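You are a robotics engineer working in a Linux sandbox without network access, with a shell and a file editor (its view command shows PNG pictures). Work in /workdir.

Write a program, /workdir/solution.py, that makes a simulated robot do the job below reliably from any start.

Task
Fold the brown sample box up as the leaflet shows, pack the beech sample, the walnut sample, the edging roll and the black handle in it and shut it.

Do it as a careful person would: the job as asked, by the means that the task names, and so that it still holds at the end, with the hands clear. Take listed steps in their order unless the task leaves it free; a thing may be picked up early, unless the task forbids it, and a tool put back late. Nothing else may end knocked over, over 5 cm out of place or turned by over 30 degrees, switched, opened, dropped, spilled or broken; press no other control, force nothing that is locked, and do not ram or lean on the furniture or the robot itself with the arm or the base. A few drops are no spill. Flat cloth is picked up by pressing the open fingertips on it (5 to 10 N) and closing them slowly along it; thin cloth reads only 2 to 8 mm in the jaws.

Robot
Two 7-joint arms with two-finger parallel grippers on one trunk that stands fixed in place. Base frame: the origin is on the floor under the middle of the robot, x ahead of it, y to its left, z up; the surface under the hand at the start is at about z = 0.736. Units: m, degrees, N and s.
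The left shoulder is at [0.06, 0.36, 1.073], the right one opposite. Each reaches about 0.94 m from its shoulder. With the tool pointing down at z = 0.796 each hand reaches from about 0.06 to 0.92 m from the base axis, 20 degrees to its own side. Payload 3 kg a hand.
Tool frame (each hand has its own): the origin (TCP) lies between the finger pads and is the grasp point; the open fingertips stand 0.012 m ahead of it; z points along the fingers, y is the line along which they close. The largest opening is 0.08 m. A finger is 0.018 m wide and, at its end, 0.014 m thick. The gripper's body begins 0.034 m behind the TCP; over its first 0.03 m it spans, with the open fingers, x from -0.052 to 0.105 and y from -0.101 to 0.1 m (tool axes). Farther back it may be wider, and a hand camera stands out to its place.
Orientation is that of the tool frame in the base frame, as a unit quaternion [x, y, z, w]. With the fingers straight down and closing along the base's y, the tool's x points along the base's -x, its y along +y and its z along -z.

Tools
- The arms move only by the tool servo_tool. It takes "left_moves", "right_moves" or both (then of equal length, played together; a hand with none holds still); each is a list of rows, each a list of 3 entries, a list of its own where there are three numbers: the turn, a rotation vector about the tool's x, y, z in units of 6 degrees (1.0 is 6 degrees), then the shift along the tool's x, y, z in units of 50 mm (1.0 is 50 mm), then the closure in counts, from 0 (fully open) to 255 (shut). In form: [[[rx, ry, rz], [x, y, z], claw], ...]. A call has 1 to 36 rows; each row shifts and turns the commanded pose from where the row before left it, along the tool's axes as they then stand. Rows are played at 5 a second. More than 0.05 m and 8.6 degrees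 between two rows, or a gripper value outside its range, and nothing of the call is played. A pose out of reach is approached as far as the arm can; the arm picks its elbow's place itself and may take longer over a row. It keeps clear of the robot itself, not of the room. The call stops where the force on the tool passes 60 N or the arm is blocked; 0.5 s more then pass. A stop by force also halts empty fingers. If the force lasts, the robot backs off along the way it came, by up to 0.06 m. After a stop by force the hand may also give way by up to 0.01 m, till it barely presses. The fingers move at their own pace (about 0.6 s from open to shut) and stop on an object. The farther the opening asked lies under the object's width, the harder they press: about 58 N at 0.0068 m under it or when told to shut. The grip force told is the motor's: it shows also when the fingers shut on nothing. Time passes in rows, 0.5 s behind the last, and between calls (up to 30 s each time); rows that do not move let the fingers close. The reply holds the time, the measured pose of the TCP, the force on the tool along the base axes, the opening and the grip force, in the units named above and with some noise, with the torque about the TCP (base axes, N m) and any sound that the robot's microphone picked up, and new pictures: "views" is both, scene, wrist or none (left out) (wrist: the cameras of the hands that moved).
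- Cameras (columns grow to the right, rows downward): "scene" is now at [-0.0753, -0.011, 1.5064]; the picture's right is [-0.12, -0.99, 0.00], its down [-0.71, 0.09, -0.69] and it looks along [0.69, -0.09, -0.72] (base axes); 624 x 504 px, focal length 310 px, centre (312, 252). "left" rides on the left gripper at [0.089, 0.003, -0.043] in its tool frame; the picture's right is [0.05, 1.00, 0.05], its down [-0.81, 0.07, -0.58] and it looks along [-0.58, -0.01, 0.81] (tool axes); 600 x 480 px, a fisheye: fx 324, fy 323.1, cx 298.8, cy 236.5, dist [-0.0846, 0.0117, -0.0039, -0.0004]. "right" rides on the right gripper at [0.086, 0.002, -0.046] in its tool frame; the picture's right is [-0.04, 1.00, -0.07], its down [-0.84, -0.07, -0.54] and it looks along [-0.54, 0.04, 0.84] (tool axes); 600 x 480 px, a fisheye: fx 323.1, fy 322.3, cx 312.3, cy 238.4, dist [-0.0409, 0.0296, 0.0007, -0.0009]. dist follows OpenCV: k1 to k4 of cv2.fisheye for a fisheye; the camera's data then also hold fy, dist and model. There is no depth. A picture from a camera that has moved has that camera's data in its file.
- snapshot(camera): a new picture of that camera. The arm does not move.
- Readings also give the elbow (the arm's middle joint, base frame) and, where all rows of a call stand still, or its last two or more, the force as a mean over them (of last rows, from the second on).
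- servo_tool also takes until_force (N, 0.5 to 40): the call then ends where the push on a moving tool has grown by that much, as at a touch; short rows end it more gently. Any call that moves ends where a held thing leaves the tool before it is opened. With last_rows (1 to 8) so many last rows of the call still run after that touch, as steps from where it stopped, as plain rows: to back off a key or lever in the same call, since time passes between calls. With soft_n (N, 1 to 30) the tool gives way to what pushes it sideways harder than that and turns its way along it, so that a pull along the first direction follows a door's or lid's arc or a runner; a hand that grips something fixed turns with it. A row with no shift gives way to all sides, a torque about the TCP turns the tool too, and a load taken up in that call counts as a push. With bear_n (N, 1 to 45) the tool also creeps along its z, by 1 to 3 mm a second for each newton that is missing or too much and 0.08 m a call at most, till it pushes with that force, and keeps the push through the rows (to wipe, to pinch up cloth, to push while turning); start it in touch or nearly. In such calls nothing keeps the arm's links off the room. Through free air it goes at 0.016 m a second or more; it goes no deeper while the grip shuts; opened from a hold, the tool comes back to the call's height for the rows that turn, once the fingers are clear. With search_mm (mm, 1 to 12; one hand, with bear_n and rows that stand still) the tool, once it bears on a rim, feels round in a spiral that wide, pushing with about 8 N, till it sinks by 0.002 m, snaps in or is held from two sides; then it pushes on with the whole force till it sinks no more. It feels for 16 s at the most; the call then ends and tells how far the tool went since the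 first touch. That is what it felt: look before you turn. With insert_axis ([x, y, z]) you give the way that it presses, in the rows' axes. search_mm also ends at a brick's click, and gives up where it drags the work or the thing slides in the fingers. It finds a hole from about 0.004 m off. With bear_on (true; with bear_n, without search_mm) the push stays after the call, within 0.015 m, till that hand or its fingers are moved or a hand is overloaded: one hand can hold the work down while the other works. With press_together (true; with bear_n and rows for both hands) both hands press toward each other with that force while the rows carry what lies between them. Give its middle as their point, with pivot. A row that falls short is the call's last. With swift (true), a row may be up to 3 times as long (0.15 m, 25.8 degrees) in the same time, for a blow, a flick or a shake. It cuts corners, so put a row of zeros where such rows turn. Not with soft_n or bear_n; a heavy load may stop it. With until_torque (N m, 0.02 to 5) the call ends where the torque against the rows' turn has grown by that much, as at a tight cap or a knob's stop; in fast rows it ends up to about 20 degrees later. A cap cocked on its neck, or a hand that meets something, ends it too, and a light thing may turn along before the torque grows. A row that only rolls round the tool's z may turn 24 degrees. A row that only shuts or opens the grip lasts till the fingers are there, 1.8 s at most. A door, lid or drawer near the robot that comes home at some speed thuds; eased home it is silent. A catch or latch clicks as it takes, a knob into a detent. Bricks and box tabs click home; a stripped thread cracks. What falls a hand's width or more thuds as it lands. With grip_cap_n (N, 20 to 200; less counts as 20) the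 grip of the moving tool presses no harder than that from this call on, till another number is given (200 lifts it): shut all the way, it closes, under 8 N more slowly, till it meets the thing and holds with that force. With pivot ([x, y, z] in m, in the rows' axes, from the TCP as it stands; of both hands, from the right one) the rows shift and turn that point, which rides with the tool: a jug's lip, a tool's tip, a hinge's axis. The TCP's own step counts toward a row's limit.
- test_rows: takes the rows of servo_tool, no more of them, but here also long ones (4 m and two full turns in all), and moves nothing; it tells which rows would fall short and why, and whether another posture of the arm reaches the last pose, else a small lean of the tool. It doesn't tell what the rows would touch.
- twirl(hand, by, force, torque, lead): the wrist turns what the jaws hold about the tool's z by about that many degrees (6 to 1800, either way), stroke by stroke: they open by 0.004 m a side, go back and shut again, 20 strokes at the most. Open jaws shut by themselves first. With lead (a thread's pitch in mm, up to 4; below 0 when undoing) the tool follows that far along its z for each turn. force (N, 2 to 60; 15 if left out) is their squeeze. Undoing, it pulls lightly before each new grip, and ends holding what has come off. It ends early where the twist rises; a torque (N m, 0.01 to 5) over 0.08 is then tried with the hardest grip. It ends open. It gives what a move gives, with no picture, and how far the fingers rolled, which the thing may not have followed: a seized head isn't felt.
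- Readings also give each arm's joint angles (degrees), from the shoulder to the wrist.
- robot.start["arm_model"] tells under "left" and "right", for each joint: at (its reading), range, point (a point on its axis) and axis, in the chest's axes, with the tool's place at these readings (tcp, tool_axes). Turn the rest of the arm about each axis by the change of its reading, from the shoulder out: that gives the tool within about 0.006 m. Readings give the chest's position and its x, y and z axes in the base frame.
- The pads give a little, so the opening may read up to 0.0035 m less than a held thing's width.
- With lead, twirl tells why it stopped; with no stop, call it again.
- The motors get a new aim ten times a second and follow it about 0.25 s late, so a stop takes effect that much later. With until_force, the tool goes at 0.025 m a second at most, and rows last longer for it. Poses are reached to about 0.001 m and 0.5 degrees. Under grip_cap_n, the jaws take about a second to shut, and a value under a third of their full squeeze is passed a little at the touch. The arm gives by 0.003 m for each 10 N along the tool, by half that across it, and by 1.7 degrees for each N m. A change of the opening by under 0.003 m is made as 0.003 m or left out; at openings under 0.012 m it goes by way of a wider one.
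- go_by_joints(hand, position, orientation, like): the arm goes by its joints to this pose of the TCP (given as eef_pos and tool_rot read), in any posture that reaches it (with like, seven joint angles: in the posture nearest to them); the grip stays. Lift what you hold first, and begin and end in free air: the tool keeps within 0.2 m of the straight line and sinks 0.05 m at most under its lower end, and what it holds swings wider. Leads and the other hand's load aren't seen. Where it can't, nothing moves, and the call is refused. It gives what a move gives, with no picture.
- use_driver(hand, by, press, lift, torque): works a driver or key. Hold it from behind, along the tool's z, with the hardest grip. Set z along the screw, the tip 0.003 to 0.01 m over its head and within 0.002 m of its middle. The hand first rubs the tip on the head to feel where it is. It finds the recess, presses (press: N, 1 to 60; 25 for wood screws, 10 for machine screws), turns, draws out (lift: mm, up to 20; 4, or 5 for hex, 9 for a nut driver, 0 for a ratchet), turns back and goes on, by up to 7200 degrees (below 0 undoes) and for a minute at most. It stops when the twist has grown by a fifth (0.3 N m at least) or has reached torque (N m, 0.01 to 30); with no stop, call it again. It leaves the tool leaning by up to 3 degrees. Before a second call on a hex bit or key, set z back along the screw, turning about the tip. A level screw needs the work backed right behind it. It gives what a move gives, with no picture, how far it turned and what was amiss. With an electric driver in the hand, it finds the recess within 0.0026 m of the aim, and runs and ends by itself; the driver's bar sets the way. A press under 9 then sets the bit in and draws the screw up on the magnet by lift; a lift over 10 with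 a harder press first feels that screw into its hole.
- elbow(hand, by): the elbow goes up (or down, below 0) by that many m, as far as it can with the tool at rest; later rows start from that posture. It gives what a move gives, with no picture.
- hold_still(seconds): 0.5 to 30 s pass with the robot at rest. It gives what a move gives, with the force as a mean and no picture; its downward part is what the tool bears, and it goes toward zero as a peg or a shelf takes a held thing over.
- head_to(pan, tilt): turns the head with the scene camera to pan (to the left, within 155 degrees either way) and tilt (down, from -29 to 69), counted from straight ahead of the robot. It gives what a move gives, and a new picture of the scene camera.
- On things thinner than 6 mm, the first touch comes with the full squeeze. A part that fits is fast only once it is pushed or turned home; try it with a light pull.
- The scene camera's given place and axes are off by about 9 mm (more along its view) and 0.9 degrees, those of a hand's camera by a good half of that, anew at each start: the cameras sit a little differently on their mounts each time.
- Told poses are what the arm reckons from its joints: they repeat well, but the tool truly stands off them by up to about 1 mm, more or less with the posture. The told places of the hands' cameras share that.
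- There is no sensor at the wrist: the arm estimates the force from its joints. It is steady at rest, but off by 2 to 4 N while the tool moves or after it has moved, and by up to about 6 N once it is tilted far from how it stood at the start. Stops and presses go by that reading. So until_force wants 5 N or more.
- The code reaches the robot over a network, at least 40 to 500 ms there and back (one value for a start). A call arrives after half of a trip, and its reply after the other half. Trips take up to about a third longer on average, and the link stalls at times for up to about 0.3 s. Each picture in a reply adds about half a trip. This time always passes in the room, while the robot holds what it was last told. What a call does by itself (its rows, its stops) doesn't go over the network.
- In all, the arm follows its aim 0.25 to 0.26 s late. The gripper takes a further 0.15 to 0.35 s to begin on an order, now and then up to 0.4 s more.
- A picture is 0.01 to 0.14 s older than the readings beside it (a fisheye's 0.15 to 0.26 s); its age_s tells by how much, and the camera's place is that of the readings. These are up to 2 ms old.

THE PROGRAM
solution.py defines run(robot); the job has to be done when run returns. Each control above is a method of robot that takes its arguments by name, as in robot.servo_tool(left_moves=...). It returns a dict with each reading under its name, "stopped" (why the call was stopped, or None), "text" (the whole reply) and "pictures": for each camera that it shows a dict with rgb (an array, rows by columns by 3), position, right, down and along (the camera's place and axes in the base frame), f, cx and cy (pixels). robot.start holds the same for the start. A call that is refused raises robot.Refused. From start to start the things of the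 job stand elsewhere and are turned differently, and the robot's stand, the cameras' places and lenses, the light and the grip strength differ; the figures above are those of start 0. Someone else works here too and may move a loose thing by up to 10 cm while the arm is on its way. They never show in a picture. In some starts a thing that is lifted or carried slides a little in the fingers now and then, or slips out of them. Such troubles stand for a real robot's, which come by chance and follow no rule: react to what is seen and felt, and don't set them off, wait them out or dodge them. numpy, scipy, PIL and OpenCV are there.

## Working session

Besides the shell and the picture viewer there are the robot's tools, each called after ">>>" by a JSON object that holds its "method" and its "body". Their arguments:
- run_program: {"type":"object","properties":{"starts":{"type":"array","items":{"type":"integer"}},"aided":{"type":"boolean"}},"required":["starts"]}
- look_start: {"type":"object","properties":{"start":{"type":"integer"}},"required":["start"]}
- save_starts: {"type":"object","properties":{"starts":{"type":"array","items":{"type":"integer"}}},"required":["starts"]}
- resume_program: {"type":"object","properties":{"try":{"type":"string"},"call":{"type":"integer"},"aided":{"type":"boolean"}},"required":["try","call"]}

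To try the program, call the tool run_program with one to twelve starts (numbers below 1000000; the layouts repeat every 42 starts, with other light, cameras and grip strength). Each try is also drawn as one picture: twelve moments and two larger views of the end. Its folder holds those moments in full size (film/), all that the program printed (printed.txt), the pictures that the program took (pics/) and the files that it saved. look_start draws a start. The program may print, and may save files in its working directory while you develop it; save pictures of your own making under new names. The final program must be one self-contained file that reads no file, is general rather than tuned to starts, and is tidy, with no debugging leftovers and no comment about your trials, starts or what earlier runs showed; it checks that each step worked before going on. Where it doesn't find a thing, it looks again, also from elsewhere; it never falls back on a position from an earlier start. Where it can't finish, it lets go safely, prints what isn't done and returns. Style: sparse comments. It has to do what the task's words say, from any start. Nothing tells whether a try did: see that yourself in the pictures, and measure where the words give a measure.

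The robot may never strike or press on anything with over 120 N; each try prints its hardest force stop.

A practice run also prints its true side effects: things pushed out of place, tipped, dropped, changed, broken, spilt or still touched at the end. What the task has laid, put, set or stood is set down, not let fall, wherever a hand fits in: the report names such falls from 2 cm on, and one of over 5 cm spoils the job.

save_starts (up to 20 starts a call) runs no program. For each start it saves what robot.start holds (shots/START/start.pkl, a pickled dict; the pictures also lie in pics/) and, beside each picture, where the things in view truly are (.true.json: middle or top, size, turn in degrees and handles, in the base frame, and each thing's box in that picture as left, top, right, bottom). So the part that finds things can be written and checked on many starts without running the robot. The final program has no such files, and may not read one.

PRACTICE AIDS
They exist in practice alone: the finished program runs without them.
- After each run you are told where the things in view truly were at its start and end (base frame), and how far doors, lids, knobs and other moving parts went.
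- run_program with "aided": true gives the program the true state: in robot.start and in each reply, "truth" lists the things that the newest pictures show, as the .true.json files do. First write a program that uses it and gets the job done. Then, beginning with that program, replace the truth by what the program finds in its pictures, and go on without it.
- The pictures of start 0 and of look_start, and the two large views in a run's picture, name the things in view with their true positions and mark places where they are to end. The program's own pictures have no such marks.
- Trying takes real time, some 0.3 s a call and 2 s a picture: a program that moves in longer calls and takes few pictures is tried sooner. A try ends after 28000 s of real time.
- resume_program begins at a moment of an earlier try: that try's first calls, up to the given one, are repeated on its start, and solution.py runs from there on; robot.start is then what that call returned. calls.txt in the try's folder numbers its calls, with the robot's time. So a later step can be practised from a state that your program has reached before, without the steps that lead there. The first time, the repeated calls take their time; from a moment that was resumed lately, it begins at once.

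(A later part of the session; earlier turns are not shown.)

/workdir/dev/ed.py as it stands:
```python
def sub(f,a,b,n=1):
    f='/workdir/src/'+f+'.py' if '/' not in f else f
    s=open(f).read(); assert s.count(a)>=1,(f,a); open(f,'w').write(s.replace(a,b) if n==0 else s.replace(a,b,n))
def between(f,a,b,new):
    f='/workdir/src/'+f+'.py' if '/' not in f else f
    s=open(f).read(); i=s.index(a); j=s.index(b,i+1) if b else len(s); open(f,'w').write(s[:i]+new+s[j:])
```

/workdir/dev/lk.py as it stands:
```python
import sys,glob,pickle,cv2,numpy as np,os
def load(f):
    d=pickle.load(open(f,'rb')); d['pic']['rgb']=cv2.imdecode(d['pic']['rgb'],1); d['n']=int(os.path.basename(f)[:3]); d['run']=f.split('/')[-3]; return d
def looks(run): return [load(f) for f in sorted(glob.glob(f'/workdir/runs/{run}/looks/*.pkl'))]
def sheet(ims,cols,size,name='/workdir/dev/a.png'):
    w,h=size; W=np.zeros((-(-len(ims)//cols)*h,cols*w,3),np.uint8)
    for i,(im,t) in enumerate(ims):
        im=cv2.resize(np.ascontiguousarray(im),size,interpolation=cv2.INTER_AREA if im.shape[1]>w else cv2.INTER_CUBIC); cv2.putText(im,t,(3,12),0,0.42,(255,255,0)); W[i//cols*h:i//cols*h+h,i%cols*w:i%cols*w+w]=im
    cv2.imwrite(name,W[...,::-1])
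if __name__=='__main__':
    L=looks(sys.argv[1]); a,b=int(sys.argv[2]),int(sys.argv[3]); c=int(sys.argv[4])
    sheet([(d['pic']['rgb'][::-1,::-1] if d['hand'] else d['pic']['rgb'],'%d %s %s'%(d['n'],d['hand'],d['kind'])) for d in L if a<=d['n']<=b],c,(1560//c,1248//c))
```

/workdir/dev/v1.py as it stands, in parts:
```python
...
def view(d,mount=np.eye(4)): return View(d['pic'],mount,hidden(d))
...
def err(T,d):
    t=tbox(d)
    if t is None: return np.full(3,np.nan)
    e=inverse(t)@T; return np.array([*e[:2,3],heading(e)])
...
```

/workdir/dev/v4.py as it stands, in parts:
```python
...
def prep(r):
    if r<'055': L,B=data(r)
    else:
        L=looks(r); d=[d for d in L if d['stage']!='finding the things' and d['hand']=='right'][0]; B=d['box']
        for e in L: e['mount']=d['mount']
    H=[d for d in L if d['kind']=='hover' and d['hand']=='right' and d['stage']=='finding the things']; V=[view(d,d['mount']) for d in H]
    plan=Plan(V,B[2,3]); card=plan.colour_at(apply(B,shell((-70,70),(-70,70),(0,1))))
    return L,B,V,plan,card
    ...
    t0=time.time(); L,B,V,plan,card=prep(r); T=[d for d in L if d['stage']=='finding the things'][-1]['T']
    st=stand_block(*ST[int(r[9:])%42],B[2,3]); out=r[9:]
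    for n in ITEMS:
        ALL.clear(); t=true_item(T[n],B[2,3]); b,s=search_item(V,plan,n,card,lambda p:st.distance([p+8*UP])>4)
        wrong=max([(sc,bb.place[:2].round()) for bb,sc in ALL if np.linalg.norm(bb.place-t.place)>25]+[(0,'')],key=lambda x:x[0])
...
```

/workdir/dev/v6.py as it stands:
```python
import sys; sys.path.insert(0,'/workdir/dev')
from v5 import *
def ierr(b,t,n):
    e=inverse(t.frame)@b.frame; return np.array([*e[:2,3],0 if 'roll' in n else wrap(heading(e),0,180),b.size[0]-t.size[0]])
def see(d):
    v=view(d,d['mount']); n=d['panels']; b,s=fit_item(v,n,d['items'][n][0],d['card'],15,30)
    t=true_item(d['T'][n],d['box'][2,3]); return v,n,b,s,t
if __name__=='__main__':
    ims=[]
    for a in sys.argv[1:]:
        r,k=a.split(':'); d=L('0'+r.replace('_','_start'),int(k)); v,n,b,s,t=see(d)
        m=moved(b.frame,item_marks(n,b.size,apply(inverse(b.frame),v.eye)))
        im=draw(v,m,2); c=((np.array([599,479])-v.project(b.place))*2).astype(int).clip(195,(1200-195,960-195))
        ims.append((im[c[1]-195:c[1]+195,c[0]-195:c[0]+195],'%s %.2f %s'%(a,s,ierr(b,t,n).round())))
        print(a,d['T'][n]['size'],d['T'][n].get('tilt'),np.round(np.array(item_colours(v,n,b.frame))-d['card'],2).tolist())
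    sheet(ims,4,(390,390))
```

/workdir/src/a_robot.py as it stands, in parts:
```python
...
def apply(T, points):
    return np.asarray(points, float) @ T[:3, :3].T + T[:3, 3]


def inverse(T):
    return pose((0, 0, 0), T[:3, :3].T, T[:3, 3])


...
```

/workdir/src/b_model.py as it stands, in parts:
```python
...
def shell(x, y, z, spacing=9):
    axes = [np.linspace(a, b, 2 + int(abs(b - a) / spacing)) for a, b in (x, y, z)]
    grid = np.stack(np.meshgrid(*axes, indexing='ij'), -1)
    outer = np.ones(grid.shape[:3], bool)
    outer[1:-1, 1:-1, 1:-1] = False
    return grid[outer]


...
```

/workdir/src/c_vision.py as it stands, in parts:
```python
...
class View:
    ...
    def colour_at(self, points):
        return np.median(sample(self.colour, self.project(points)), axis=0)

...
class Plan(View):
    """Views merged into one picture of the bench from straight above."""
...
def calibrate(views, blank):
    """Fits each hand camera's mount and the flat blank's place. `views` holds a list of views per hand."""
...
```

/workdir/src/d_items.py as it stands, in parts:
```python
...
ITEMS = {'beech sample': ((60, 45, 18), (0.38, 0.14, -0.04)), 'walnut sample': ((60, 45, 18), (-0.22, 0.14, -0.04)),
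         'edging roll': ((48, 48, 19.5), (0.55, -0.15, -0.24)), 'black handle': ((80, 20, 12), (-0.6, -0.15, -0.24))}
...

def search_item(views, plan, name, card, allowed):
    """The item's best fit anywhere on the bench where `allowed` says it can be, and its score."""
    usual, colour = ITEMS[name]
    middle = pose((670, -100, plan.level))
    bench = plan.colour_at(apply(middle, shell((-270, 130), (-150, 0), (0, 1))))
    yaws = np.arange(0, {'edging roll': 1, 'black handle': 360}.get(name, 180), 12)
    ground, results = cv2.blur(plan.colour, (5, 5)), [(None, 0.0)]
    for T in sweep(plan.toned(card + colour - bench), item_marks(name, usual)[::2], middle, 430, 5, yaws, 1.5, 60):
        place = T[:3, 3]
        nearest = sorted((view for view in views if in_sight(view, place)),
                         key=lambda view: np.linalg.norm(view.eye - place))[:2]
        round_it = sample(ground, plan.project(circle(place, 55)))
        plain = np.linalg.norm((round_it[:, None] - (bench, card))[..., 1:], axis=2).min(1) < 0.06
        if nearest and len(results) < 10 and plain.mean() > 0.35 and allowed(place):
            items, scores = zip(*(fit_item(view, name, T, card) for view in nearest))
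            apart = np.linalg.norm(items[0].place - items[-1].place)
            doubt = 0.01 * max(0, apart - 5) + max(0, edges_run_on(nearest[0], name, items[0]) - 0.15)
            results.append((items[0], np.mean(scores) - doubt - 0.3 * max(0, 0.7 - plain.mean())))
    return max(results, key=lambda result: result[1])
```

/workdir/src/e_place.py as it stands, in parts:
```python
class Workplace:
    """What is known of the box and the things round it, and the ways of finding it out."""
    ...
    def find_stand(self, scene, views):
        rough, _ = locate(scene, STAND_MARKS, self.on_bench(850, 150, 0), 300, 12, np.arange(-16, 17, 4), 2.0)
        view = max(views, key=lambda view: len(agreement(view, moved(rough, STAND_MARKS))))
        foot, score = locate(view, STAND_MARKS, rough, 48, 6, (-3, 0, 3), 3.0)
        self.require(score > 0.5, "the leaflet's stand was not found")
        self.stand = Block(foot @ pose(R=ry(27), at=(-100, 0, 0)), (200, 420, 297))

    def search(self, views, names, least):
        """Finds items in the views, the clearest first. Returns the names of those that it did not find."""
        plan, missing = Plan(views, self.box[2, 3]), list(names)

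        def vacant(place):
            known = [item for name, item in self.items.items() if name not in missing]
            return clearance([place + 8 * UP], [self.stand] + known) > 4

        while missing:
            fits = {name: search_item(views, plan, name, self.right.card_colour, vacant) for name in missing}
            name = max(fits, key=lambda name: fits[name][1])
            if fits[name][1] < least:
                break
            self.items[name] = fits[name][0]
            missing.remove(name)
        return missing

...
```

>>> {"method": "run_program", "body": {"starts": [91,100,106,95,103,115,116,118,119,120], "aided": true}}

```text
start 91: the program ran to its end; ended at 1104 s after 576 calls; force stops 2, the hardest at 60 N; side effects: none; picture: runs/066_start91/film.png
truly, at the start (base frame, m): brown sample box middle [0.569, 0.203, 0.751], turned 99.0 degrees; beech sample middle [0.769, -0.117, 0.759], turned -88.0 degrees; brown sample box inside top [0.567, 0.203, 0.752], turned 99.0 degrees; walnut sample middle [0.618, -0.124, 0.759], turned -23.0 degrees; edging roll middle [0.514, -0.207, 0.759], turned 138.0 degrees; black handle middle [0.734, -0.243, 0.756], turned 36.0 degrees; brown sample box back wall middle [0.464, 0.186, 0.751], turned to -0.0 degrees (shut 90.0, open 0.0); brown sample box right back ear middle [0.446, 0.296, 0.751], turned to 0.0 degrees (shut 90.0, open 0.0); brown sample box right side middle [0.551, 0.313, 0.751], turned to 0.0 degrees (shut 90.0, open 0.0); brown sample box lid middle [0.364, 0.17, 0.751], turned to 0.0 degrees (shut 90.0, open 0.0); brown sample box right lid wing middle [0.345, 0.269, 0.751], turned to 0.0 degrees (shut 90.0, open 0.0); brown sample box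 left back ear middle [0.482, 0.077, 0.751], turned to 0.0 degrees (shut 90.0, open 0.0); brown sample box left side middle [0.587, 0.093, 0.751], turned to 0.0 degrees (shut 90.0, open 0.0); brown sample box front wall middle [0.674, 0.22, 0.751], turned to -0.0 degrees (shut 90.0, open 0.0); brown sample box right front ear middle [0.657, 0.33, 0.751], turned to -0.0 degrees (shut 90.0, open 0.0); brown sample box wall top middle [0.701, 0.225, 0.751], turned to -0.0 degrees (shut 90.0, open 0.0)
truly, at the end (base frame, m): brown sample box middle [0.549, 0.067, 0.751], turned 10.0 degrees; aerial coupler middle [0.444, -0.504, 0.768], turned -97.0 degrees; large grommet cover middle [0.512, -0.524, 0.767], turned -97.0 degrees; large grommet middle [0.596, -0.533, 0.764], turned -97.0 degrees
truly, parts that move: brown sample box back wall turns from 90 (shut) to 0 (open) degrees: -0 at the start, -1.9 to 90.5 on the way, 87.4 at the end; brown sample box right back ear turns from 90 (shut) to 0 (open) degrees: 0 at the start, -54.2 to 155.8 on the way, 89.8 at the end; brown sample box right side turns from 90 (shut) to 0 (open) degrees: 0 at the start, 0 to 153.4 on the way, 90 at the end; brown sample box lid turns from 90 (shut) to 0 (open) degrees: 0 at the start, -0.8 to 91.4 on the way, 91.4 at the end; brown sample box right lid wing turns from 90 (shut) to 0 (open) degrees: 0 at the start, 0 to 156.5 on the way, 92.8 at the end; brown sample box left back ear turns from 90 (shut) to 0 (open) degrees: 0 at the start, -57.7 to 155.7 on the way, 89.8 at the end; brown sample box left side turns from 90 (shut) to 0 (open) degrees: 0 at the start, 0 to 154.4 on the way, 89.8 at the end; brown sample box front wall turns from 90 (shut) to 0 (open) degrees: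 -0 at the start, -1.5 to 91 on the way, 89.4 at the end

start 100: the program ran to its end; ended at 1050 s after 543 calls; force stops 0; side effects: none; picture: runs/066_start100/film.png
truly, at the start (base frame, m): brown sample box middle [0.492, 0.124, 0.749], turned 27.0 degrees; beech sample middle [0.697, 0.025, 0.756], turned 32.0 degrees; brown sample box inside top [0.491, 0.125, 0.75], turned 27.0 degrees; walnut sample middle [0.664, -0.277, 0.756], turned -54.0 degrees; edging roll middle [0.606, -0.137, 0.757], turned -47.0 degrees; black handle middle [0.756, -0.198, 0.753], turned 3.0 degrees; aerial coupler middle [0.573, -0.556, 0.766], turned -84.0 degrees; brown sample box right side middle [0.591, 0.174, 0.749], turned to 0.0 degrees (shut 90.0, open 0.0); large grommet cover middle [0.644, -0.56, 0.765], turned -84.0 degrees; brown sample box right back ear middle [0.542, 0.268, 0.749], turned to 0.0 degrees (shut 90.0, open 0.0); leaflet middle [0.873, 0.24, 0.88], turned -78.0 degrees; brown sample box right front ear middle [0.64, 0.079, 0.749], turned to -0.0 degrees (shut 90.0, open 0.0); large grommet middle [0.728, -0.551, 0.762], turned -84.0 degrees; brown sample box back wall middle [0.443, 0.218, 0.749], turned to -0.0 degrees (shut 90.0, open 0.0); brown sample box right lid wing middle [0.485, 0.357, 0.749], turned to 0.0 degrees (shut 90.0, open 0.0); brown sample box front wall middle [0.54, 0.029, 0.749], turned to -0.0 degrees (shut 90.0, open 0.0)
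truly, at the end (base frame, m): brown sample box middle [0.549, 0.067, 0.749], turned 9.0 degrees; aerial coupler middle [0.573, -0.556, 0.766], turned -84.0 degrees; large grommet cover middle [0.644, -0.56, 0.765], turned -84.0 degrees; large grommet middle [0.728, -0.551, 0.762], turned -84.0 degrees
truly, parts that move: brown sample box right side turns from 90 (shut) to 0 (open) degrees: 0 at the start, 0 to 154.7 on the way, 90.2 at the end; brown sample box right back ear turns from 90 (shut) to 0 (open) degrees: 0 at the start, -58.7 to 157.5 on the way, 89.4 at the end; brown sample box right front ear turns from 90 (shut) to 0 (open) degrees: -0 at the start, -58.7 to 150.1 on the way, 89.6 at the end; brown sample box back wall turns from 90 (shut) to 0 (open) degrees: -0 at the start, -1.9 to 90.6 on the way, 87.4 at the end; brown sample box right lid wing turns from 90 (shut) to 0 (open) degrees: 0 at the start, 0 to 158.6 on the way, 92 at the end; brown sample box front wall turns from 90 (shut) to 0 (open) degrees: -0 at the start, -1.2 to 90.8 on the way, 89.4 at the end; brown sample box lid flap turns from 90 (shut) to 0 (open) degrees: 0 at the start, 0 to 105.1 on the way, 87.3 at the end; brown sample box lid turns from 90 (shut) to 0 (open) degrees: 0 at the start, -0.7 to 92.3 on the way, 92.3 at the end

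start 106: the program ran to its end; ended at 1071 s after 546 calls; force stops 0; side effects: none; picture: runs/066_start106/film.png
truly, at the start (base frame, m): brown sample box middle [0.682, 0.057, 0.75], turned 9.0 degrees; beech sample middle [0.715, -0.166, 0.758], turned -117.0 degrees; brown sample box inside top [0.682, 0.059, 0.752], turned 9.0 degrees; walnut sample middle [0.63, -0.242, 0.758], turned -172.0 degrees; edging roll middle [0.784, -0.365, 0.758], turned 155.0 degrees; black handle middle [0.822, -0.254, 0.755], turned 66.0 degrees; brown sample box left side middle [0.572, 0.04, 0.75], turned to 0.0 degrees (shut 90.0, open 0.0); brown sample box left back ear middle [0.556, 0.144, 0.75], turned to 0.0 degrees (shut 90.0, open 0.0); brown sample box left front ear middle [0.589, -0.067, 0.75], turned to -0.0 degrees (shut 90.0, open 0.0); aerial coupler middle [0.516, -0.613, 0.767], turned -92.0 degrees; brown sample box left lid wing middle [0.549, 0.249, 0.75], turned to 0.0 degrees (shut 90.0, open 0.0); large grommet cover middle [0.586, -0.627, 0.766], turned -92.0 degrees; brown sample box back wall middle [0.665, 0.162, 0.75], turned to -0.0 degrees (shut 90.0, open 0.0); brown sample box front wall middle [0.699, -0.048, 0.75], turned to -0.0 degrees (shut 90.0, open 0.0); large grommet middle [0.671, -0.631, 0.763], turned -92.0 degrees; brown sample box lid middle [0.649, 0.262, 0.75], turned to 0.0 degrees (shut 90.0, open 0.0)
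truly, at the end (base frame, m): brown sample box middle [0.543, 0.064, 0.75], turned 10.0 degrees; aerial coupler middle [0.516, -0.613, 0.767], turned -92.0 degrees; large grommet cover middle [0.586, -0.627, 0.766], turned -92.0 degrees; large grommet middle [0.671, -0.631, 0.763], turned -92.0 degrees
truly, parts that move: brown sample box left side turns from 90 (shut) to 0 (open) degrees: 0 at the start, 0 to 151.7 on the way, 90.1 at the end; brown sample box left back ear turns from 90 (shut) to 0 (open) degrees: 0 at the start, -48.1 to 152.7 on the way, 89.4 at the end; brown sample box left front ear turns from 90 (shut) to 0 (open) degrees: -0 at the start, -48.2 to 150.1 on the way, 89.6 at the end; brown sample box left lid wing turns from 90 (shut) to 0 (open) degrees: 0 at the start, 0 to 155.6 on the way, 92 at the end; brown sample box back wall turns from 90 (shut) to 0 (open) degrees: -0 at the start, -2 to 90.5 on the way, 87.4 at the end; brown sample box front wall turns from 90 (shut) to 0 (open) degrees: -0 at the start, -5.2 to 90.9 on the way, 89.4 at the end; brown sample box lid turns from 90 (shut) to 0 (open) degrees: 0 at the start, -0.8 to 92.3 on the way, 92.3 at the end; brown sample box lid flap turns from 90 (shut) to 0 (open) degrees: 0 at the start, 0 to 106.3 on the way, 87.2 at the end

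start 95: the program ran to its end; ended at 1140 s after 629 calls; force stops 1, the hardest at 60 N; side effects: none; picture: runs/066_start95/film.png
truly, at the start (base frame, m): brown sample box middle [0.554, 0.13, 0.743], turned 43.0 degrees; beech sample middle [0.719, -0.056, 0.751], turned 120.0 degrees; brown sample box inside top [0.553, 0.131, 0.745], turned 43.0 degrees; walnut sample middle [0.72, -0.28, 0.751], turned 1.0 degrees; edging roll middle [0.508, -0.219, 0.751], turned -124.0 degrees; black handle middle [0.536, -0.102, 0.748], turned 155.0 degrees; brown sample box back wall middle [0.482, 0.207, 0.743], turned to -0.0 degrees (shut 90.0, open 0.0); brown sample box right side middle [0.635, 0.205, 0.743], turned to 0.0 degrees (shut 90.0, open 0.0); brown sample box right back ear middle [0.563, 0.283, 0.743], turned to 0.0 degrees (shut 90.0, open 0.0); brown sample box left side middle [0.473, 0.054, 0.743], turned to 0.0 degrees (shut 90.0, open 0.0); brown sample box left back ear middle [0.401, 0.131, 0.743], turned to 0.0 degrees (shut 90.0, open 0.0); brown sample box front wall middle [0.627, 0.052, 0.743], turned to -0.0 degrees (shut 90.0, open 0.0); brown sample box lid middle [0.413, 0.281, 0.743], turned to 0.0 degrees (shut 90.0, open 0.0); brown sample box wall top middle [0.646, 0.031, 0.743], turned to -0.0 degrees (shut 90.0, open 0.0); brown sample box right front ear middle [0.709, 0.127, 0.743], turned to -0.0 degrees (shut 90.0, open 0.0); brown sample box right lid wing middle [0.484, 0.352, 0.743], turned to 0.0 degrees (shut 90.0, open 0.0)
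truly, at the end (base frame, m): brown sample box middle [0.552, 0.064, 0.743], turned 9.0 degrees; beech sample middle [0.53, 0.101, 0.754], turned -168.0 degrees; brown sample box inside top [0.551, 0.066, 0.745], turned 9.0 degrees; aerial coupler middle [0.594, -0.509, 0.761], turned -86.0 degrees; large grommet cover middle [0.665, -0.515, 0.76], turned -86.0 degrees; large grommet middle [0.75, -0.508, 0.757], turned -86.0 degrees
truly, parts that move: brown sample box back wall turns from 90 (shut) to 0 (open) degrees: -0 at the start, -1.9 to 90.5 on the way, 87.4 at the end; brown sample box right side turns from 90 (shut) to 0 (open) degrees: 0 at the start, 0 to 153.5 on the way, 90.3 at the end; brown sample box right back ear turns from 90 (shut) to 0 (open) degrees: 0 at the start, -54.6 to 153.9 on the way, 89.4 at the end; brown sample box left side turns from 90 (shut) to 0 (open) degrees: 0 at the start, 0 to 154.8 on the way, 89.4 at the end; brown sample box left back ear turns from 90 (shut) to 0 (open) degrees: 0 at the start, -59.1 to 154.4 on the way, 89.4 at the end; brown sample box front wall turns from 90 (shut) to 0 (open) degrees: -0 at the start, -0 to 90.9 on the way, 89.4 at the end; brown sample box lid turns from 90 (shut) to 0 (open) degrees: 0 at the start, -0.7 to 92 on the way, 92 at the end; brown sample box wall top turns from 90 (shut) to 0 (open) degrees: -0 at the start, -0 to 98.1 on the way, 90.4 at the end

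start 103: the program ran to its end; ended at 1189 s after 587 calls; force stops 0; side effects: none; picture: runs/066_start103/film.png
truly, at the start (base frame, m): brown sample box middle [0.599, 0.091, 0.749], turned 109.0 degrees; beech sample middle [0.752, -0.269, 0.757], turned 11.0 degrees; brown sample box inside top [0.597, 0.091, 0.75], turned 109.0 degrees; walnut sample middle [0.795, -0.032, 0.757], turned 20.0 degrees; edging roll middle [0.572, -0.17, 0.756], turned -101.0 degrees; black handle middle [0.736, -0.164, 0.753], turned 45.0 degrees; brown sample box right side middle [0.563, 0.197, 0.749], turned to 0.0 degrees (shut 90.0, open 0.0); brown sample box right front ear middle [0.665, 0.231, 0.749], turned to -0.0 degrees (shut 90.0, open 0.0); brown sample box front wall middle [0.699, 0.125, 0.749], turned to -0.0 degrees (shut 90.0, open 0.0); brown sample box wall top middle [0.726, 0.134, 0.749], turned to -0.0 degrees (shut 90.0, open 0.0); brown sample box inner wall middle [0.752, 0.143, 0.749], turned to 0.0 degrees (shut 90.0, open 0.0); brown sample box right back ear middle [0.463, 0.163, 0.749], turned to 0.0 degrees (shut 90.0, open 0.0); brown sample box back wall middle [0.498, 0.057, 0.749], turned to -0.0 degrees (shut 90.0, open 0.0); brown sample box left side middle [0.634, -0.014, 0.749], turned to 0.0 degrees (shut 90.0, open 0.0); brown sample box left front ear middle [0.736, 0.02, 0.749], turned to -0.0 degrees (shut 90.0, open 0.0); brown sample box right lid wing middle [0.367, 0.12, 0.749], turned to 0.0 degrees (shut 90.0, open 0.0)
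truly, at the end (base frame, m): brown sample box middle [0.546, 0.067, 0.749], turned 10.0 degrees; aerial coupler middle [0.546, -0.524, 0.766], turned -93.0 degrees; large grommet cover middle [0.615, -0.539, 0.765], turned -93.0 degrees; large grommet middle [0.7, -0.543, 0.762], turned -93.0 degrees
truly, parts that move: brown sample box right side turns from 90 (shut) to 0 (open) degrees: 0 at the start, 0 to 153.1 on the way, 90 at the end; brown sample box right front ear turns from 90 (shut) to 0 (open) degrees: -0 at the start, -53.4 to 146.7 on the way, 89.6 at the end; brown sample box front wall turns from 90 (shut) to 0 (open) degrees: -0 at the start, -7 to 90.6 on the way, 89.4 at the end; brown sample box wall top turns from 90 (shut) to 0 (open) degrees: -0 at the start, -0.9 to 98.1 on the way, 89.9 at the end; brown sample box inner wall turns from 90 (shut) to 0 (open) degrees: 0 at the start, -2.5 to 111.9 on the way, 89.3 at the end; brown sample box right back ear turns from 90 (shut) to 0 (open) degrees: 0 at the start, -53.3 to 155.6 on the way, 89.5 at the end; brown sample box back wall turns from 90 (shut) to 0 (open) degrees: -0 at the start, -2 to 90.6 on the way, 87.7 at the end; brown sample box left side turns from 90 (shut) to 0 (open) degrees: 0 at the start, 0 to 154.2 on the way, 89.2 at the end

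start 115: the program ran to its end; ended at 1147 s after 592 calls; force stops 0; side effects: none; picture: runs/066_start115/film.png
truly, at the start (base frame, m): brown sample box middle [0.585, 0.226, 0.732], turned 132.0 degrees; beech sample middle [0.586, -0.101, 0.74], turned 32.0 degrees; brown sample box inside top [0.583, 0.225, 0.734], turned 132.0 degrees; walnut sample middle [0.839, -0.223, 0.74], turned -91.0 degrees; edging roll middle [0.586, -0.192, 0.741], turned 72.0 degrees; black handle middle [0.656, 0.006, 0.737], turned 70.0 degrees; brown sample box back wall middle [0.505, 0.155, 0.732], turned to -0.0 degrees (shut 90.0, open 0.0); brown sample box right side middle [0.511, 0.309, 0.732], turned to 0.0 degrees (shut 90.0, open 0.0); brown sample box right back ear middle [0.432, 0.239, 0.732], turned to 0.0 degrees (shut 90.0, open 0.0); brown sample box front wall middle [0.664, 0.296, 0.732], turned to -0.0 degrees (shut 90.0, open 0.0); brown sample box left side middle [0.658, 0.143, 0.732], turned to 0.0 degrees (shut 90.0, open 0.0); brown sample box left back ear middle [0.579, 0.072, 0.732], turned to 0.0 degrees (shut 90.0, open 0.0); brown sample box right front ear middle [0.591, 0.38, 0.732], turned to -0.0 degrees (shut 90.0, open 0.0); brown sample box wall top middle [0.685, 0.315, 0.732], turned to -0.0 degrees (shut 90.0, open 0.0); brown sample box lid middle [0.43, 0.088, 0.732], turned to 0.0 degrees (shut 90.0, open 0.0); brown sample box left front ear middle [0.739, 0.214, 0.732], turned to -0.0 degrees (shut 90.0, open 0.0)
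truly, at the end (base frame, m): brown sample box inside top [0.549, 0.07, 0.734], turned 10.0 degrees; aerial coupler middle [0.609, -0.5, 0.749], turned -83.0 degrees; large grommet cover middle [0.68, -0.503, 0.748], turned -83.0 degrees; large grommet middle [0.765, -0.493, 0.745], turned -83.0 degrees
truly, parts that move: brown sample box back wall turns from 90 (shut) to 0 (open) degrees: -0 at the start, -2 to 90.6 on the way, 87.4 at the end; brown sample box right side turns from 90 (shut) to 0 (open) degrees: 0 at the start, 0 to 151.4 on the way, 90.2 at the end; brown sample box right back ear turns from 90 (shut) to 0 (open) degrees: 0 at the start, -47 to 155.3 on the way, 89.4 at the end; brown sample box front wall turns from 90 (shut) to 0 (open) degrees: -0 at the start, -0 to 90.9 on the way, 89.4 at the end; brown sample box left side turns from 90 (shut) to 0 (open) degrees: 0 at the start, 0 to 153.1 on the way, 89.6 at the end; brown sample box left back ear turns from 90 (shut) to 0 (open) degrees: 0 at the start, -53 to 154.9 on the way, 89.4 at the end; brown sample box right front ear turns from 90 (shut) to 0 (open) degrees: -0 at the start, -47.1 to 147 on the way, 89.6 at the end; brown sample box wall top turns from 90 (shut) to 0 (open) degrees: -0 at the start, -0 to 97.7 on the way, 88.4 at the end

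start 116: the program ran to its end; ended at 1171 s after 585 calls; force stops 0; side effects: none; picture: runs/066_start116/film.png
truly, at the start (base frame, m): brown sample box middle [0.56, 0.121, 0.749], turned 100.0 degrees; beech sample middle [0.496, -0.171, 0.757], turned 150.0 degrees; brown sample box inside top [0.558, 0.121, 0.751], turned 100.0 degrees; walnut sample middle [0.698, -0.28, 0.757], turned -158.0 degrees; edging roll middle [0.683, -0.053, 0.757], turned 40.0 degrees; black handle middle [0.663, -0.179, 0.754], turned -16.0 degrees; brown sample box right side middle [0.54, 0.231, 0.749], turned to 0.0 degrees (shut 90.0, open 0.0); brown sample box front wall middle [0.664, 0.14, 0.749], turned to -0.0 degrees (shut 90.0, open 0.0); brown sample box right front ear middle [0.646, 0.25, 0.749], turned to -0.0 degrees (shut 90.0, open 0.0); brown sample box wall top middle [0.692, 0.145, 0.749], turned to -0.0 degrees (shut 90.0, open 0.0); brown sample box inner wall middle [0.719, 0.15, 0.749], turned to 0.0 degrees (shut 90.0, open 0.0); brown sample box back wall middle [0.455, 0.103, 0.749], turned to -0.0 degrees (shut 90.0, open 0.0); brown sample box right back ear middle [0.436, 0.212, 0.749], turned to 0.0 degrees (shut 90.0, open 0.0); brown sample box left side middle [0.58, 0.012, 0.749], turned to 0.0 degrees (shut 90.0, open 0.0); brown sample box left front ear middle [0.685, 0.031, 0.749], turned to -0.0 degrees (shut 90.0, open 0.0); brown sample box left back ear middle [0.476, -0.007, 0.749], turned to 0.0 degrees (shut 90.0, open 0.0)
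truly, at the end (base frame, m): brown sample box middle [0.547, 0.066, 0.749], turned 11.0 degrees; walnut sample middle [0.562, 0.04, 0.76], turned -155.0 degrees; edging roll middle [0.594, 0.097, 0.76], turned 5.0 degrees; black handle middle [0.493, 0.034, 0.757], turned 91.0 degrees; aerial coupler middle [0.457, -0.555, 0.767], turned -95.0 degrees; large grommet cover middle [0.525, -0.573, 0.766], turned -95.0 degrees; large grommet middle [0.61, -0.581, 0.763], turned -95.0 degrees
truly, parts that move: brown sample box right side turns from 90 (shut) to 0 (open) degrees: 0 at the start, 0 to 153.6 on the way, 90 at the end; brown sample box front wall turns from 90 (shut) to 0 (open) degrees: -0 at the start, -1.8 to 90.8 on the way, 89.4 at the end; brown sample box right front ear turns from 90 (shut) to 0 (open) degrees: -0 at the start, -55.2 to 148.6 on the way, 89.6 at the end; brown sample box wall top turns from 90 (shut) to 0 (open) degrees: -0 at the start, -0.4 to 97.3 on the way, 88.3 at the end; brown sample box inner wall turns from 90 (shut) to 0 (open) degrees: 0 at the start, -0.2 to 111.7 on the way, 90.8 at the end; brown sample box back wall turns from 90 (shut) to 0 (open) degrees: -0 at the start, -1.9 to 90.5 on the way, 87.4 at the end; brown sample box right back ear turns from 90 (shut) to 0 (open) degrees: 0 at the start, -55.2 to 155.5 on the way, 89.4 at the end; brown sample box left side turns from 90 (shut) to 0 (open) degrees: 0 at the start, 0 to 154.8 on the way, 89.9 at the end

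start 118: the program ran to its end; ended at 564 s after 292 calls; force stops 0; side effects: none; picture: runs/066_start118/film.png
truly, at the start (base frame, m): brown sample box middle [0.662, -0.063, 0.736], turned 105.0 degrees; beech sample middle [0.855, -0.215, 0.744], turned -124.0 degrees; brown sample box inside top [0.661, -0.064, 0.738], turned 105.0 degrees; walnut sample middle [0.622, -0.313, 0.744], turned 12.0 degrees; edging roll middle [0.803, -0.357, 0.744], turned -124.0 degrees; black handle middle [0.665, -0.276, 0.741], turned -166.0 degrees; brown sample box right back ear middle [0.531, 0.017, 0.736], turned to 0.0 degrees (shut 90.0, open 0.0); brown sample box right lid wing middle [0.433, -0.02, 0.736], turned to 0.0 degrees (shut 90.0, open 0.0); brown sample box back wall middle [0.56, -0.091, 0.736], turned to -0.0 degrees (shut 90.0, open 0.0); brown sample box right side middle [0.633, 0.044, 0.736], turned to 0.0 degrees (shut 90.0, open 0.0); aerial coupler middle [0.526, -0.593, 0.754], turned -92.0 degrees; brown sample box lid middle [0.462, -0.117, 0.736], turned to 0.0 degrees (shut 90.0, open 0.0); large grommet cover middle [0.596, -0.607, 0.753], turned -92.0 degrees; brown sample box left lid wing middle [0.485, -0.215, 0.736], turned to 0.0 degrees (shut 90.0, open 0.0); brown sample box lid flap middle [0.369, -0.142, 0.736], turned to 0.0 degrees (shut 90.0, open 0.0); brown sample box left back ear middle [0.589, -0.198, 0.736], turned to 0.0 degrees (shut 90.0, open 0.0)
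truly, at the end (base frame, m): brown sample box middle [0.662, -0.063, 0.737], turned 105.0 degrees; beech sample middle [0.855, -0.215, 0.744], turned -124.0 degrees; brown sample box inside top [0.661, -0.064, 0.738], turned 105.0 degrees; walnut sample middle [0.622, -0.313, 0.744], turned 12.0 degrees; edging roll middle [0.803, -0.357, 0.744], turned -124.0 degrees; black handle middle [0.665, -0.276, 0.741], turned -166.0 degrees; aerial coupler middle [0.526, -0.593, 0.754], turned -92.0 degrees; large grommet cover middle [0.596, -0.607, 0.753], turned -92.0 degrees; large grommet middle [0.681, -0.61, 0.75], turned -92.0 degrees; brown sample box left lid wing middle [0.486, -0.215, 0.736], turned to 0.0 degrees (shut 90.0, open 0.0)
truly, parts that move: brown sample box right back ear turns from 90 (shut) to 0 (open) degrees: 0 at the start, 0 to 0 on the way, 0 at the end; brown sample box right lid wing turns from 90 (shut) to 0 (open) degrees: 0 at the start, 0 to 0 on the way, 0 at the end; brown sample box back wall turns from 90 (shut) to 0 (open) degrees: -0 at the start, -0 to -0 on the way, -0 at the end; brown sample box right side turns from 90 (shut) to 0 (open) degrees: 0 at the start, 0 to 0 on the way, 0 at the end; brown sample box lid turns from 90 (shut) to 0 (open) degrees: 0 at the start, 0 to 0 on the way, 0 at the end; brown sample box left lid wing turns from 90 (shut) to 0 (open) degrees: 0 at the start, 0 to 0 on the way, 0 at the end; brown sample box lid flap turns from 90 (shut) to 0 (open) degrees: 0 at the start, 0 to 0 on the way, 0 at the end; brown sample box left back ear turns from 90 (shut) to 0 (open) degrees: 0 at the start, 0 to 0 on the way, 0 at the end

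start 119: the program ran to its end; ended at 1050 s after 571 calls; force stops 0; side effects: none; picture: runs/066_start119/film.png
truly, at the start (base frame, m): brown sample box middle [0.632, 0.199, 0.744], turned 66.0 degrees; beech sample middle [0.731, -0.087, 0.752], turned 31.0 degrees; brown sample box inside top [0.631, 0.2, 0.746], turned 66.0 degrees; walnut sample middle [0.562, -0.091, 0.752], turned 49.0 degrees; edging roll middle [0.676, -0.246, 0.752], turned -141.0 degrees; black handle middle [0.848, -0.112, 0.748], turned 163.0 degrees; brown sample box right back ear middle [0.581, 0.344, 0.744], turned to 0.0 degrees (shut 90.0, open 0.0); brown sample box back wall middle [0.535, 0.243, 0.744], turned to -0.0 degrees (shut 90.0, open 0.0); brown sample box right side middle [0.678, 0.301, 0.744], turned to 0.0 degrees (shut 90.0, open 0.0); brown sample box right lid wing middle [0.482, 0.378, 0.744], turned to 0.0 degrees (shut 90.0, open 0.0); brown sample box lid middle [0.443, 0.284, 0.744], turned to 0.0 degrees (shut 90.0, open 0.0); brown sample box left back ear middle [0.49, 0.141, 0.744], turned to 0.0 degrees (shut 90.0, open 0.0); brown sample box right front ear middle [0.776, 0.256, 0.744], turned to -0.0 degrees (shut 90.0, open 0.0); brown sample box left side middle [0.586, 0.098, 0.744], turned to 0.0 degrees (shut 90.0, open 0.0); brown sample box front wall middle [0.729, 0.156, 0.744], turned to -0.0 degrees (shut 90.0, open 0.0); brown sample box wall top middle [0.754, 0.144, 0.744], turned to -0.0 degrees (shut 90.0, open 0.0)
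truly, at the end (base frame, m): brown sample box middle [0.55, 0.069, 0.744], turned 10.0 degrees; aerial coupler middle [0.531, -0.489, 0.761], turned -92.0 degrees; large grommet cover middle [0.601, -0.503, 0.76], turned -92.0 degrees; large grommet middle [0.686, -0.506, 0.757], turned -92.0 degrees
truly, parts that move: brown sample box right back ear turns from 90 (shut) to 0 (open) degrees: 0 at the start, -53.8 to 157 on the way, 89.4 at the end; brown sample box back wall turns from 90 (shut) to 0 (open) degrees: -0 at the start, -2 to 90.6 on the way, 87.5 at the end; brown sample box right side turns from 90 (shut) to 0 (open) degrees: 0 at the start, 0 to 153.2 on the way, 89.5 at the end; brown sample box right lid wing turns from 90 (shut) to 0 (open) degrees: 0 at the start, 0 to 156.6 on the way, 92.7 at the end; brown sample box lid turns from 90 (shut) to 0 (open) degrees: 0 at the start, -0.8 to 93.1 on the way, 93.1 at the end; brown sample box left back ear turns from 90 (shut) to 0 (open) degrees: 0 at the start, -63.4 to 157.3 on the way, 89.5 at the end; brown sample box right front ear turns from 90 (shut) to 0 (open) degrees: -0 at the start, -53.9 to 150.4 on the way, 89.6 at the end; brown sample box left side turns from 90 (shut) to 0 (open) degrees: 0 at the start, 0 to 156.1 on the way, 89.6 at the end

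start 120: the program ran to its end; ended at 1142 s after 594 calls; force stops 1, the hardest at 60 N; side effects: none; picture: runs/066_start120/film.png
truly, at the start (base frame, m): brown sample box middle [0.666, 0.176, 0.74], turned 57.0 degrees; beech sample middle [0.79, -0.261, 0.748], turned -165.0 degrees; brown sample box inside top [0.664, 0.177, 0.742], turned 57.0 degrees; walnut sample middle [0.649, -0.258, 0.748], turned -45.0 degrees; edging roll middle [0.694, -0.039, 0.749], turned 137.0 degrees; black handle middle [0.515, -0.073, 0.745], turned -156.0 degrees; brown sample box left back ear middle [0.517, 0.139, 0.74], turned to 0.0 degrees (shut 90.0, open 0.0); brown sample box left lid wing middle [0.434, 0.204, 0.74], turned to 0.0 degrees (shut 90.0, open 0.0); brown sample box back wall middle [0.576, 0.233, 0.74], turned to -0.0 degrees (shut 90.0, open 0.0); brown sample box lid middle [0.491, 0.288, 0.74], turned to 0.0 degrees (shut 90.0, open 0.0); brown sample box left side middle [0.606, 0.082, 0.74], turned to 0.0 degrees (shut 90.0, open 0.0); brown sample box lid flap middle [0.41, 0.34, 0.74], turned to 0.0 degrees (shut 90.0, open 0.0); brown sample box right back ear middle [0.637, 0.326, 0.74], turned to 0.0 degrees (shut 90.0, open 0.0); brown sample box right lid wing middle [0.543, 0.374, 0.74], turned to 0.0 degrees (shut 90.0, open 0.0); brown sample box left front ear middle [0.696, 0.024, 0.74], turned to -0.0 degrees (shut 90.0, open 0.0); brown sample box right side middle [0.726, 0.269, 0.74], turned to 0.0 degrees (shut 90.0, open 0.0)
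truly, at the end (base frame, m): brown sample box middle [0.543, 0.066, 0.74], turned 10.0 degrees; aerial coupler middle [0.508, -0.534, 0.757], turned -96.0 degrees; large grommet cover middle [0.577, -0.554, 0.756], turned -96.0 degrees; large grommet middle [0.661, -0.563, 0.753], turned -96.0 degrees
truly, parts that move: brown sample box left back ear turns from 90 (shut) to 0 (open) degrees: 0 at the start, -59.9 to 153.5 on the way, 89.4 at the end; brown sample box left lid wing turns from 90 (shut) to 0 (open) degrees: 0 at the start, 0 to 156.2 on the way, 91.9 at the end; brown sample box back wall turns from 90 (shut) to 0 (open) degrees: -0 at the start, -1.9 to 90.5 on the way, 87.4 at the end; brown sample box lid turns from 90 (shut) to 0 (open) degrees: 0 at the start, -0.8 to 92.7 on the way, 92.7 at the end; brown sample box left side turns from 90 (shut) to 0 (open) degrees: 0 at the start, 0 to 155 on the way, 90.1 at the end; brown sample box lid flap turns from 90 (shut) to 0 (open) degrees: 0 at the start, 0 to 105.9 on the way, 87 at the end; brown sample box right back ear turns from 90 (shut) to 0 (open) degrees: 0 at the start, -51.7 to 154.1 on the way, 89.4 at the end; brown sample box right lid wing turns from 90 (shut) to 0 (open) degrees: 0 at the start, 0 to 156.6 on the way, 92 at the end
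```

```bash
cd /workdir; dev/q 10
```

```text
== 066_start91: 
  ! 312 STOP row 2 (left hand): the force on the tool passed its limit a 
  FAILED 312 row 2 (left hand): the force on the tool passed its limit at 60 N (the readings are from after the stop)
  ! 341 STOP row 4 (left hand): the force on the tool passed its limit a 
  FAILED 341 row 4 (left hand): the force on the tool passed its limit at 60 N (the readings are from after the stop)
== 066_start95: 
  ! 360 STOP row 4 (left hand): the force on the tool passed its limit a 
  FAILED 360 row 4 (left hand): the force on the tool passed its limit at 60 N (the readings are from after the stop)
  FAILED 465 the back wall does not stay up [12 c500 back=0/0] 
  ! 538 STOP row 6 (right hand): touch 
== 066_start100: [8 c281 stand(-4, 254)] 
  ! 428 STOP row 6 (right hand): touch 
  ! 452 STOP row 6 (right hand): touch 
  ! 501 STOP row 6 (right hand): touch 
  ! 541 look err [0.7 4.  0.1] 
== 066_start103: 
  FAILED 274 the tabs did not click home [8 c326 grips(7, 310)] 
  ! 585 look err [-0.7  3.6  0.1] 
== 066_start106: 
== 066_start115: 
== 066_start116: 
  ! 449 STOP row 12 (right hand): the held thing left the tool; the comm 
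  FAILED 449 row 12 (right hand): the held thing left the tool
  ! 467 walnut sample not seen 
  ! 467 see walnut sample err [218.9  -5. ] -4 
== 066_start118: 
  ! 40 missing ['beech sample', 'walnut sample', 'edging roll', 'black handle'] 
  ! 50 missing ['beech sample', 'walnut sample', 'edging roll', 'black handle'] 
  ! 59 missing ['beech sample', 'walnut sample', 'edging roll', 'black handle'] 
  FAILED 59 the beech sample was not found 
  ! 90 STOP row 12 (left hand): touch 
  ! 114 missing ['beech sample', 'walnut sample', 'edging roll', 'black handle'] 
  ! 124 missing ['beech sample', 'walnut sample', 'edging roll', 'black handle'] 
  ! 133 missing ['beech sample', 'walnut sample', 'edging roll', 'black handle'] 
  FAILED 133 the beech sample was not found 
  ! 164 STOP row 13 (left hand): touch 
  ! 187 missing ['beech sample', 'walnut sample', 'edging roll', 'black handle'] 
  ! 196 missing ['beech sample', 'walnut sample', 'edging roll', 'black handle'] 
  ! 206 missing ['beech sample', 'walnut sample', 'edging roll', 'black handle'] 
  FAILED 206 the beech sample was not found 
  ! 238 STOP row 13 (left hand): touch 
  ! 262 missing ['beech sample', 'walnut sample', 'edging roll', 'black handle'] 
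  ! 272 missing ['beech sample', 'walnut sample', 'edging roll', 'black handle'] 
  ! 281 missing ['beech sample', 'walnut sample', 'edging roll', 'black handle'] 
  FAILED 281 the beech sample was not found 
FAILED the beech sample was not found 
== 066_start119: 
  ! 73 black handle not seen 
  ! 529 STOP row 6 (right hand): touch 
== 066_start120: 
  ! 359 STOP row 4 (left hand): the force on the tool passed its limit a 
  FAILED 359 row 4 (left hand): the force on the tool passed its limit at 60 N (the readings are from after the stop)
  ! 478 STOP row 6 (right hand): touch 
```

```bash
cd /workdir; cat > /tmp/m2.py <<'E'
import sys; sys.path.insert(0,'/workdir/dev')
from v1 import *
np.set_printoptions(precision=2)
L=[load(f) for f in sorted(glob.glob('/workdir/runs/066_start118/looks/*.pkl'))[:10]]
V={h:[view(d) for d in L if d['hand']==h] for h in ('left','right')}; B,c=calibrate(V,L[-1]['box']); print(err(B,L[1]),c)
plan=Plan(V['right'],B[2,3]); card=plan.colour_at(apply(B,shell((-70,70),(-70,70),(0,1)))); print(card,[v.colour_at(apply(B,shell((-70,70),(-70,70),(0,1)))) for v in V['right']])
for n in ITEMS: r=search_item(V['right'],plan,n,card,lambda p:True); print(n,r[0] and r[0].place,r[1])
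j=Workplace.__new__(Workplace); j.box=B; j.find_stand(view(L[0]),V['left']+V['right']); print(j.stand.place,L[-1]['T'].get('leaflet'))
sheet([(d['pic']['rgb'][::-1,::-1] if d['hand'] else d['pic']['rgb'],str(d['n'])) for d in L[:2]+L[4:]],4,(390,312))
E
python3 /tmp/m2.py
```

```text
[ 0.15 -0.5   0.04] 0.8687942100938563
[4.56 0.17 0.23] [array([4.34, 0.16, 0.22], dtype=float32), array([4.68, 0.17, 0.24], dtype=float32), array([4.55, 0.17, 0.24], dtype=float32), array([4.62, 0.17, 0.23], dtype=float32), array([4.75, 0.17, 0.23], dtype=float32), array([4.59, 0.17, 0.23], dtype=float32)]
beech sample [537.   11.  735.2] 0.028768158944262275
walnut sample None 0.0
edging roll None 0.0
black handle [851.53 -47.13 735.2 ] 0.31687841795787003
[960.36  99.77 689.8 ] None
```

View /workdir/dev/a.png

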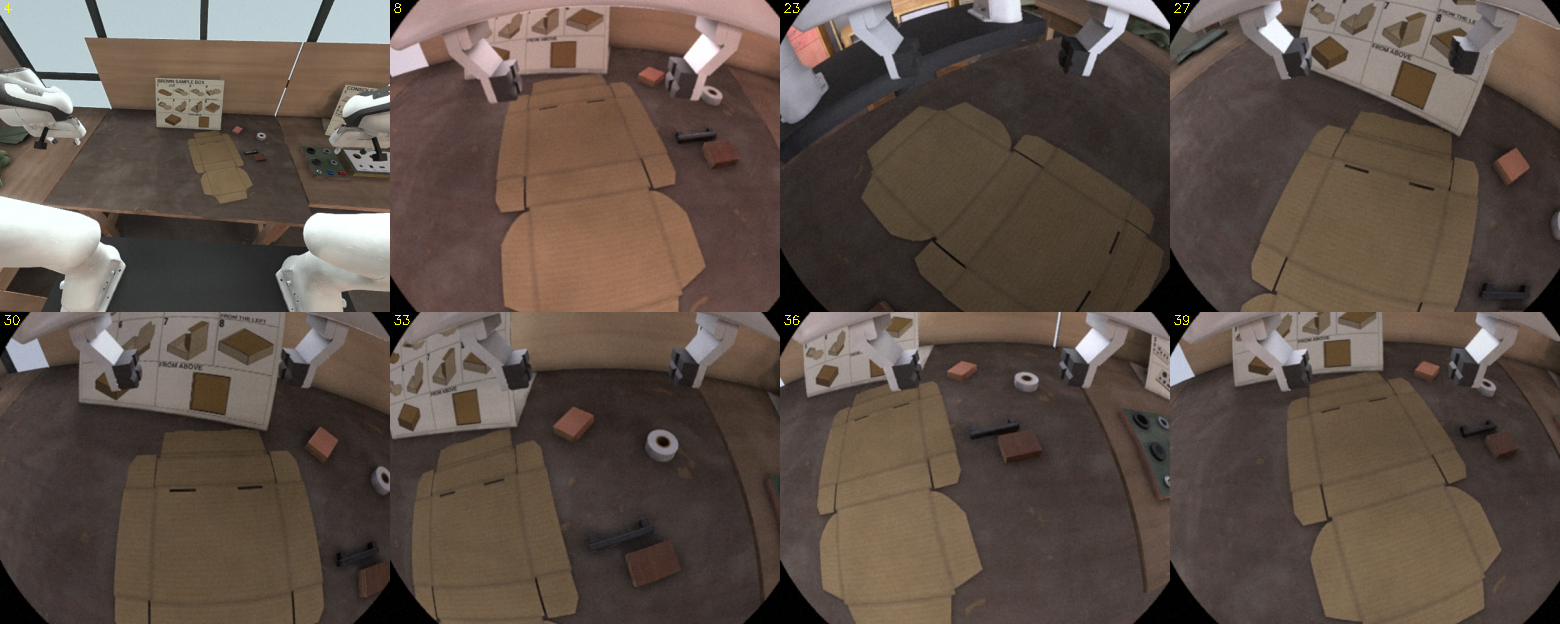

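```bash
cd /workdir; python3 - <<'E'
import sys; sys.path.insert(0,'dev')
from ed import *
sub('d_items',"def search_item(views, plan, name, card, allowed):","def search_item(views, plan, name, card, bench, allowed):")
sub('d_items',"    bench = plan.colour_at(apply(middle, shell((-270, 130), (-150, 0), (0, 1))))\n","")
sub('e_place',"""list(names)

        def vacant""","""list(names)
        spots = shell((450, 800), (-300, 150), (0, 1))
        beside_box = np.any(np.abs(apply(inverse(self.box), spots)[:, :2] - (0, 70)) > (140, 260), axis=1)
        colours = self.right.card_colour, plan.colour_at(spots[beside_box])

        def vacant""")
sub('e_place',"name, self.right.card_colour, vacant)","name, *colours, vacant)")
sub('/workdir/dev/v4.py',"search_item(V,plan,n,card,","search_item(V,plan,n,card,bench,")
sub('/workdir/dev/v4.py',"out=r[9:]\n","out=r[9:]; sp=shell((450,800),(-300,150),(0,1)); bench=plan.colour_at(sp[np.any(np.abs(apply(inverse(B),sp)[:,:2]-(0,70))>(140,260),axis=1)])\n")
sub('/workdir/dev/v4.py',"""        L=looks(r); d=[d for d in L if d['stage']!='finding the things' and d['hand']=='right'][0]; B=d['box']
""","""        L=[load(f) for f in sorted(glob.glob(f'/workdir/runs/{r}/looks/*.pkl'))[:25]]; d=[d for d in L[10:] if d['hand']=='right'][0]; B=L[10]['box']; L=L[:10]
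""")
E
dev/build "RETRY=True"; python3 dev/v4.py '066*'; dev/t 66_91 305 313;  dev/t 66_91 337 341; dev/t 66_95 356 360; dev/t 66_120 355 359
```

```text
100 | be 0.82/0.52 0 | wa 0.81/0.40 1 | ed 0.91/0.24 1 | bl 0.70/0.33 1 6s
103 | be 0.81/0.43 1 | wa 0.80/0.51 0 | ed 0.91/0.00 2 | bl 0.71/0.34 1 6s
106 | be 0.84/0.33 1 | wa 0.79/0.68 0[ 716. -165.] | ed 0.89/0.26 2 | bl 0.55/0.39 1 6s
115 | be 0.81/0.54 0 | wa 0.68/0.37 1 | ed 0.92/0.30 1 | bl 0.63/0.34 2 6s
116 | be 0.83/0.44 0 | wa 0.66/0.30 2 | ed 0.88/0.00 2 | bl 0.51/0.18 2 6s
118 | be 0.78/0.33 0 | wa 0.69/0.51 1 | ed 0.81/0.00 1 | bl 0.41/0.44 295[852. -47.] 6s
119 | be 0.71/0.44 0 | wa 0.73/0.35 0 | ed 0.87/0.15 1 | bl 0.57/0.00 1 6s
120 | be 0.79/0.44 1 | wa 0.80/0.40 1 | ed 0.91/0.11 0 | bl 0.67/0.22 2 6s
91 | be 0.82/0.42 2 | wa 0.80/0.45 2 | ed 0.90/0.27 1 | bl 0.72/0.10 2 6s
95 | be 0.83/0.47 0 | wa 0.77/0.59 1 | ed 0.91/0.00 1 | bl 0.72/0.19 1 6s
305 hold side-=92 r:e 0.1 -1.4 13.8 r:F -2 8 31
306 hold r:e -0.3 -3.6 14.3
307 travel l:g17.9
308 lever
309 lever l:e -0.2 -0.2 1.7 l:F 2 0 6
310 lever r:F -3 4 29
311 lever l:F 2 -1 2
312 lever l:e 3.0 -1.0 1.3 r:F 2 2 2
313 stand_back snaps t616 l:e 0.0 0.0 0.0
337 travel l:g46.7
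338 lever l:g20.0
339 lever l:e 0.4 0.7 1.7
340 lever l:F 0 -1 -2
341 lever l:e 2.7 1.2 1.9 r:F -0 1 1
356 travel side-=92 r:F -2 3 31
357 lever
358 lever l:e -0.6 -0.7 2.0 l:F -1 -1 7
359 lever l:e -0.4 0.3 0.5
360 lever ear-+=92 l:e 5.2 0.1 1.3 l:F -1 -1 1 r:F -0 1 3
355 travel r:F -2 5 31
356 lever
357 lever l:e 0.9 0.5 1.6 l:F 2 2 5
358 lever
359 lever l:e 4.4 -0.7 1.2 l:F 0 1 -0 r:F -3 1 2
```

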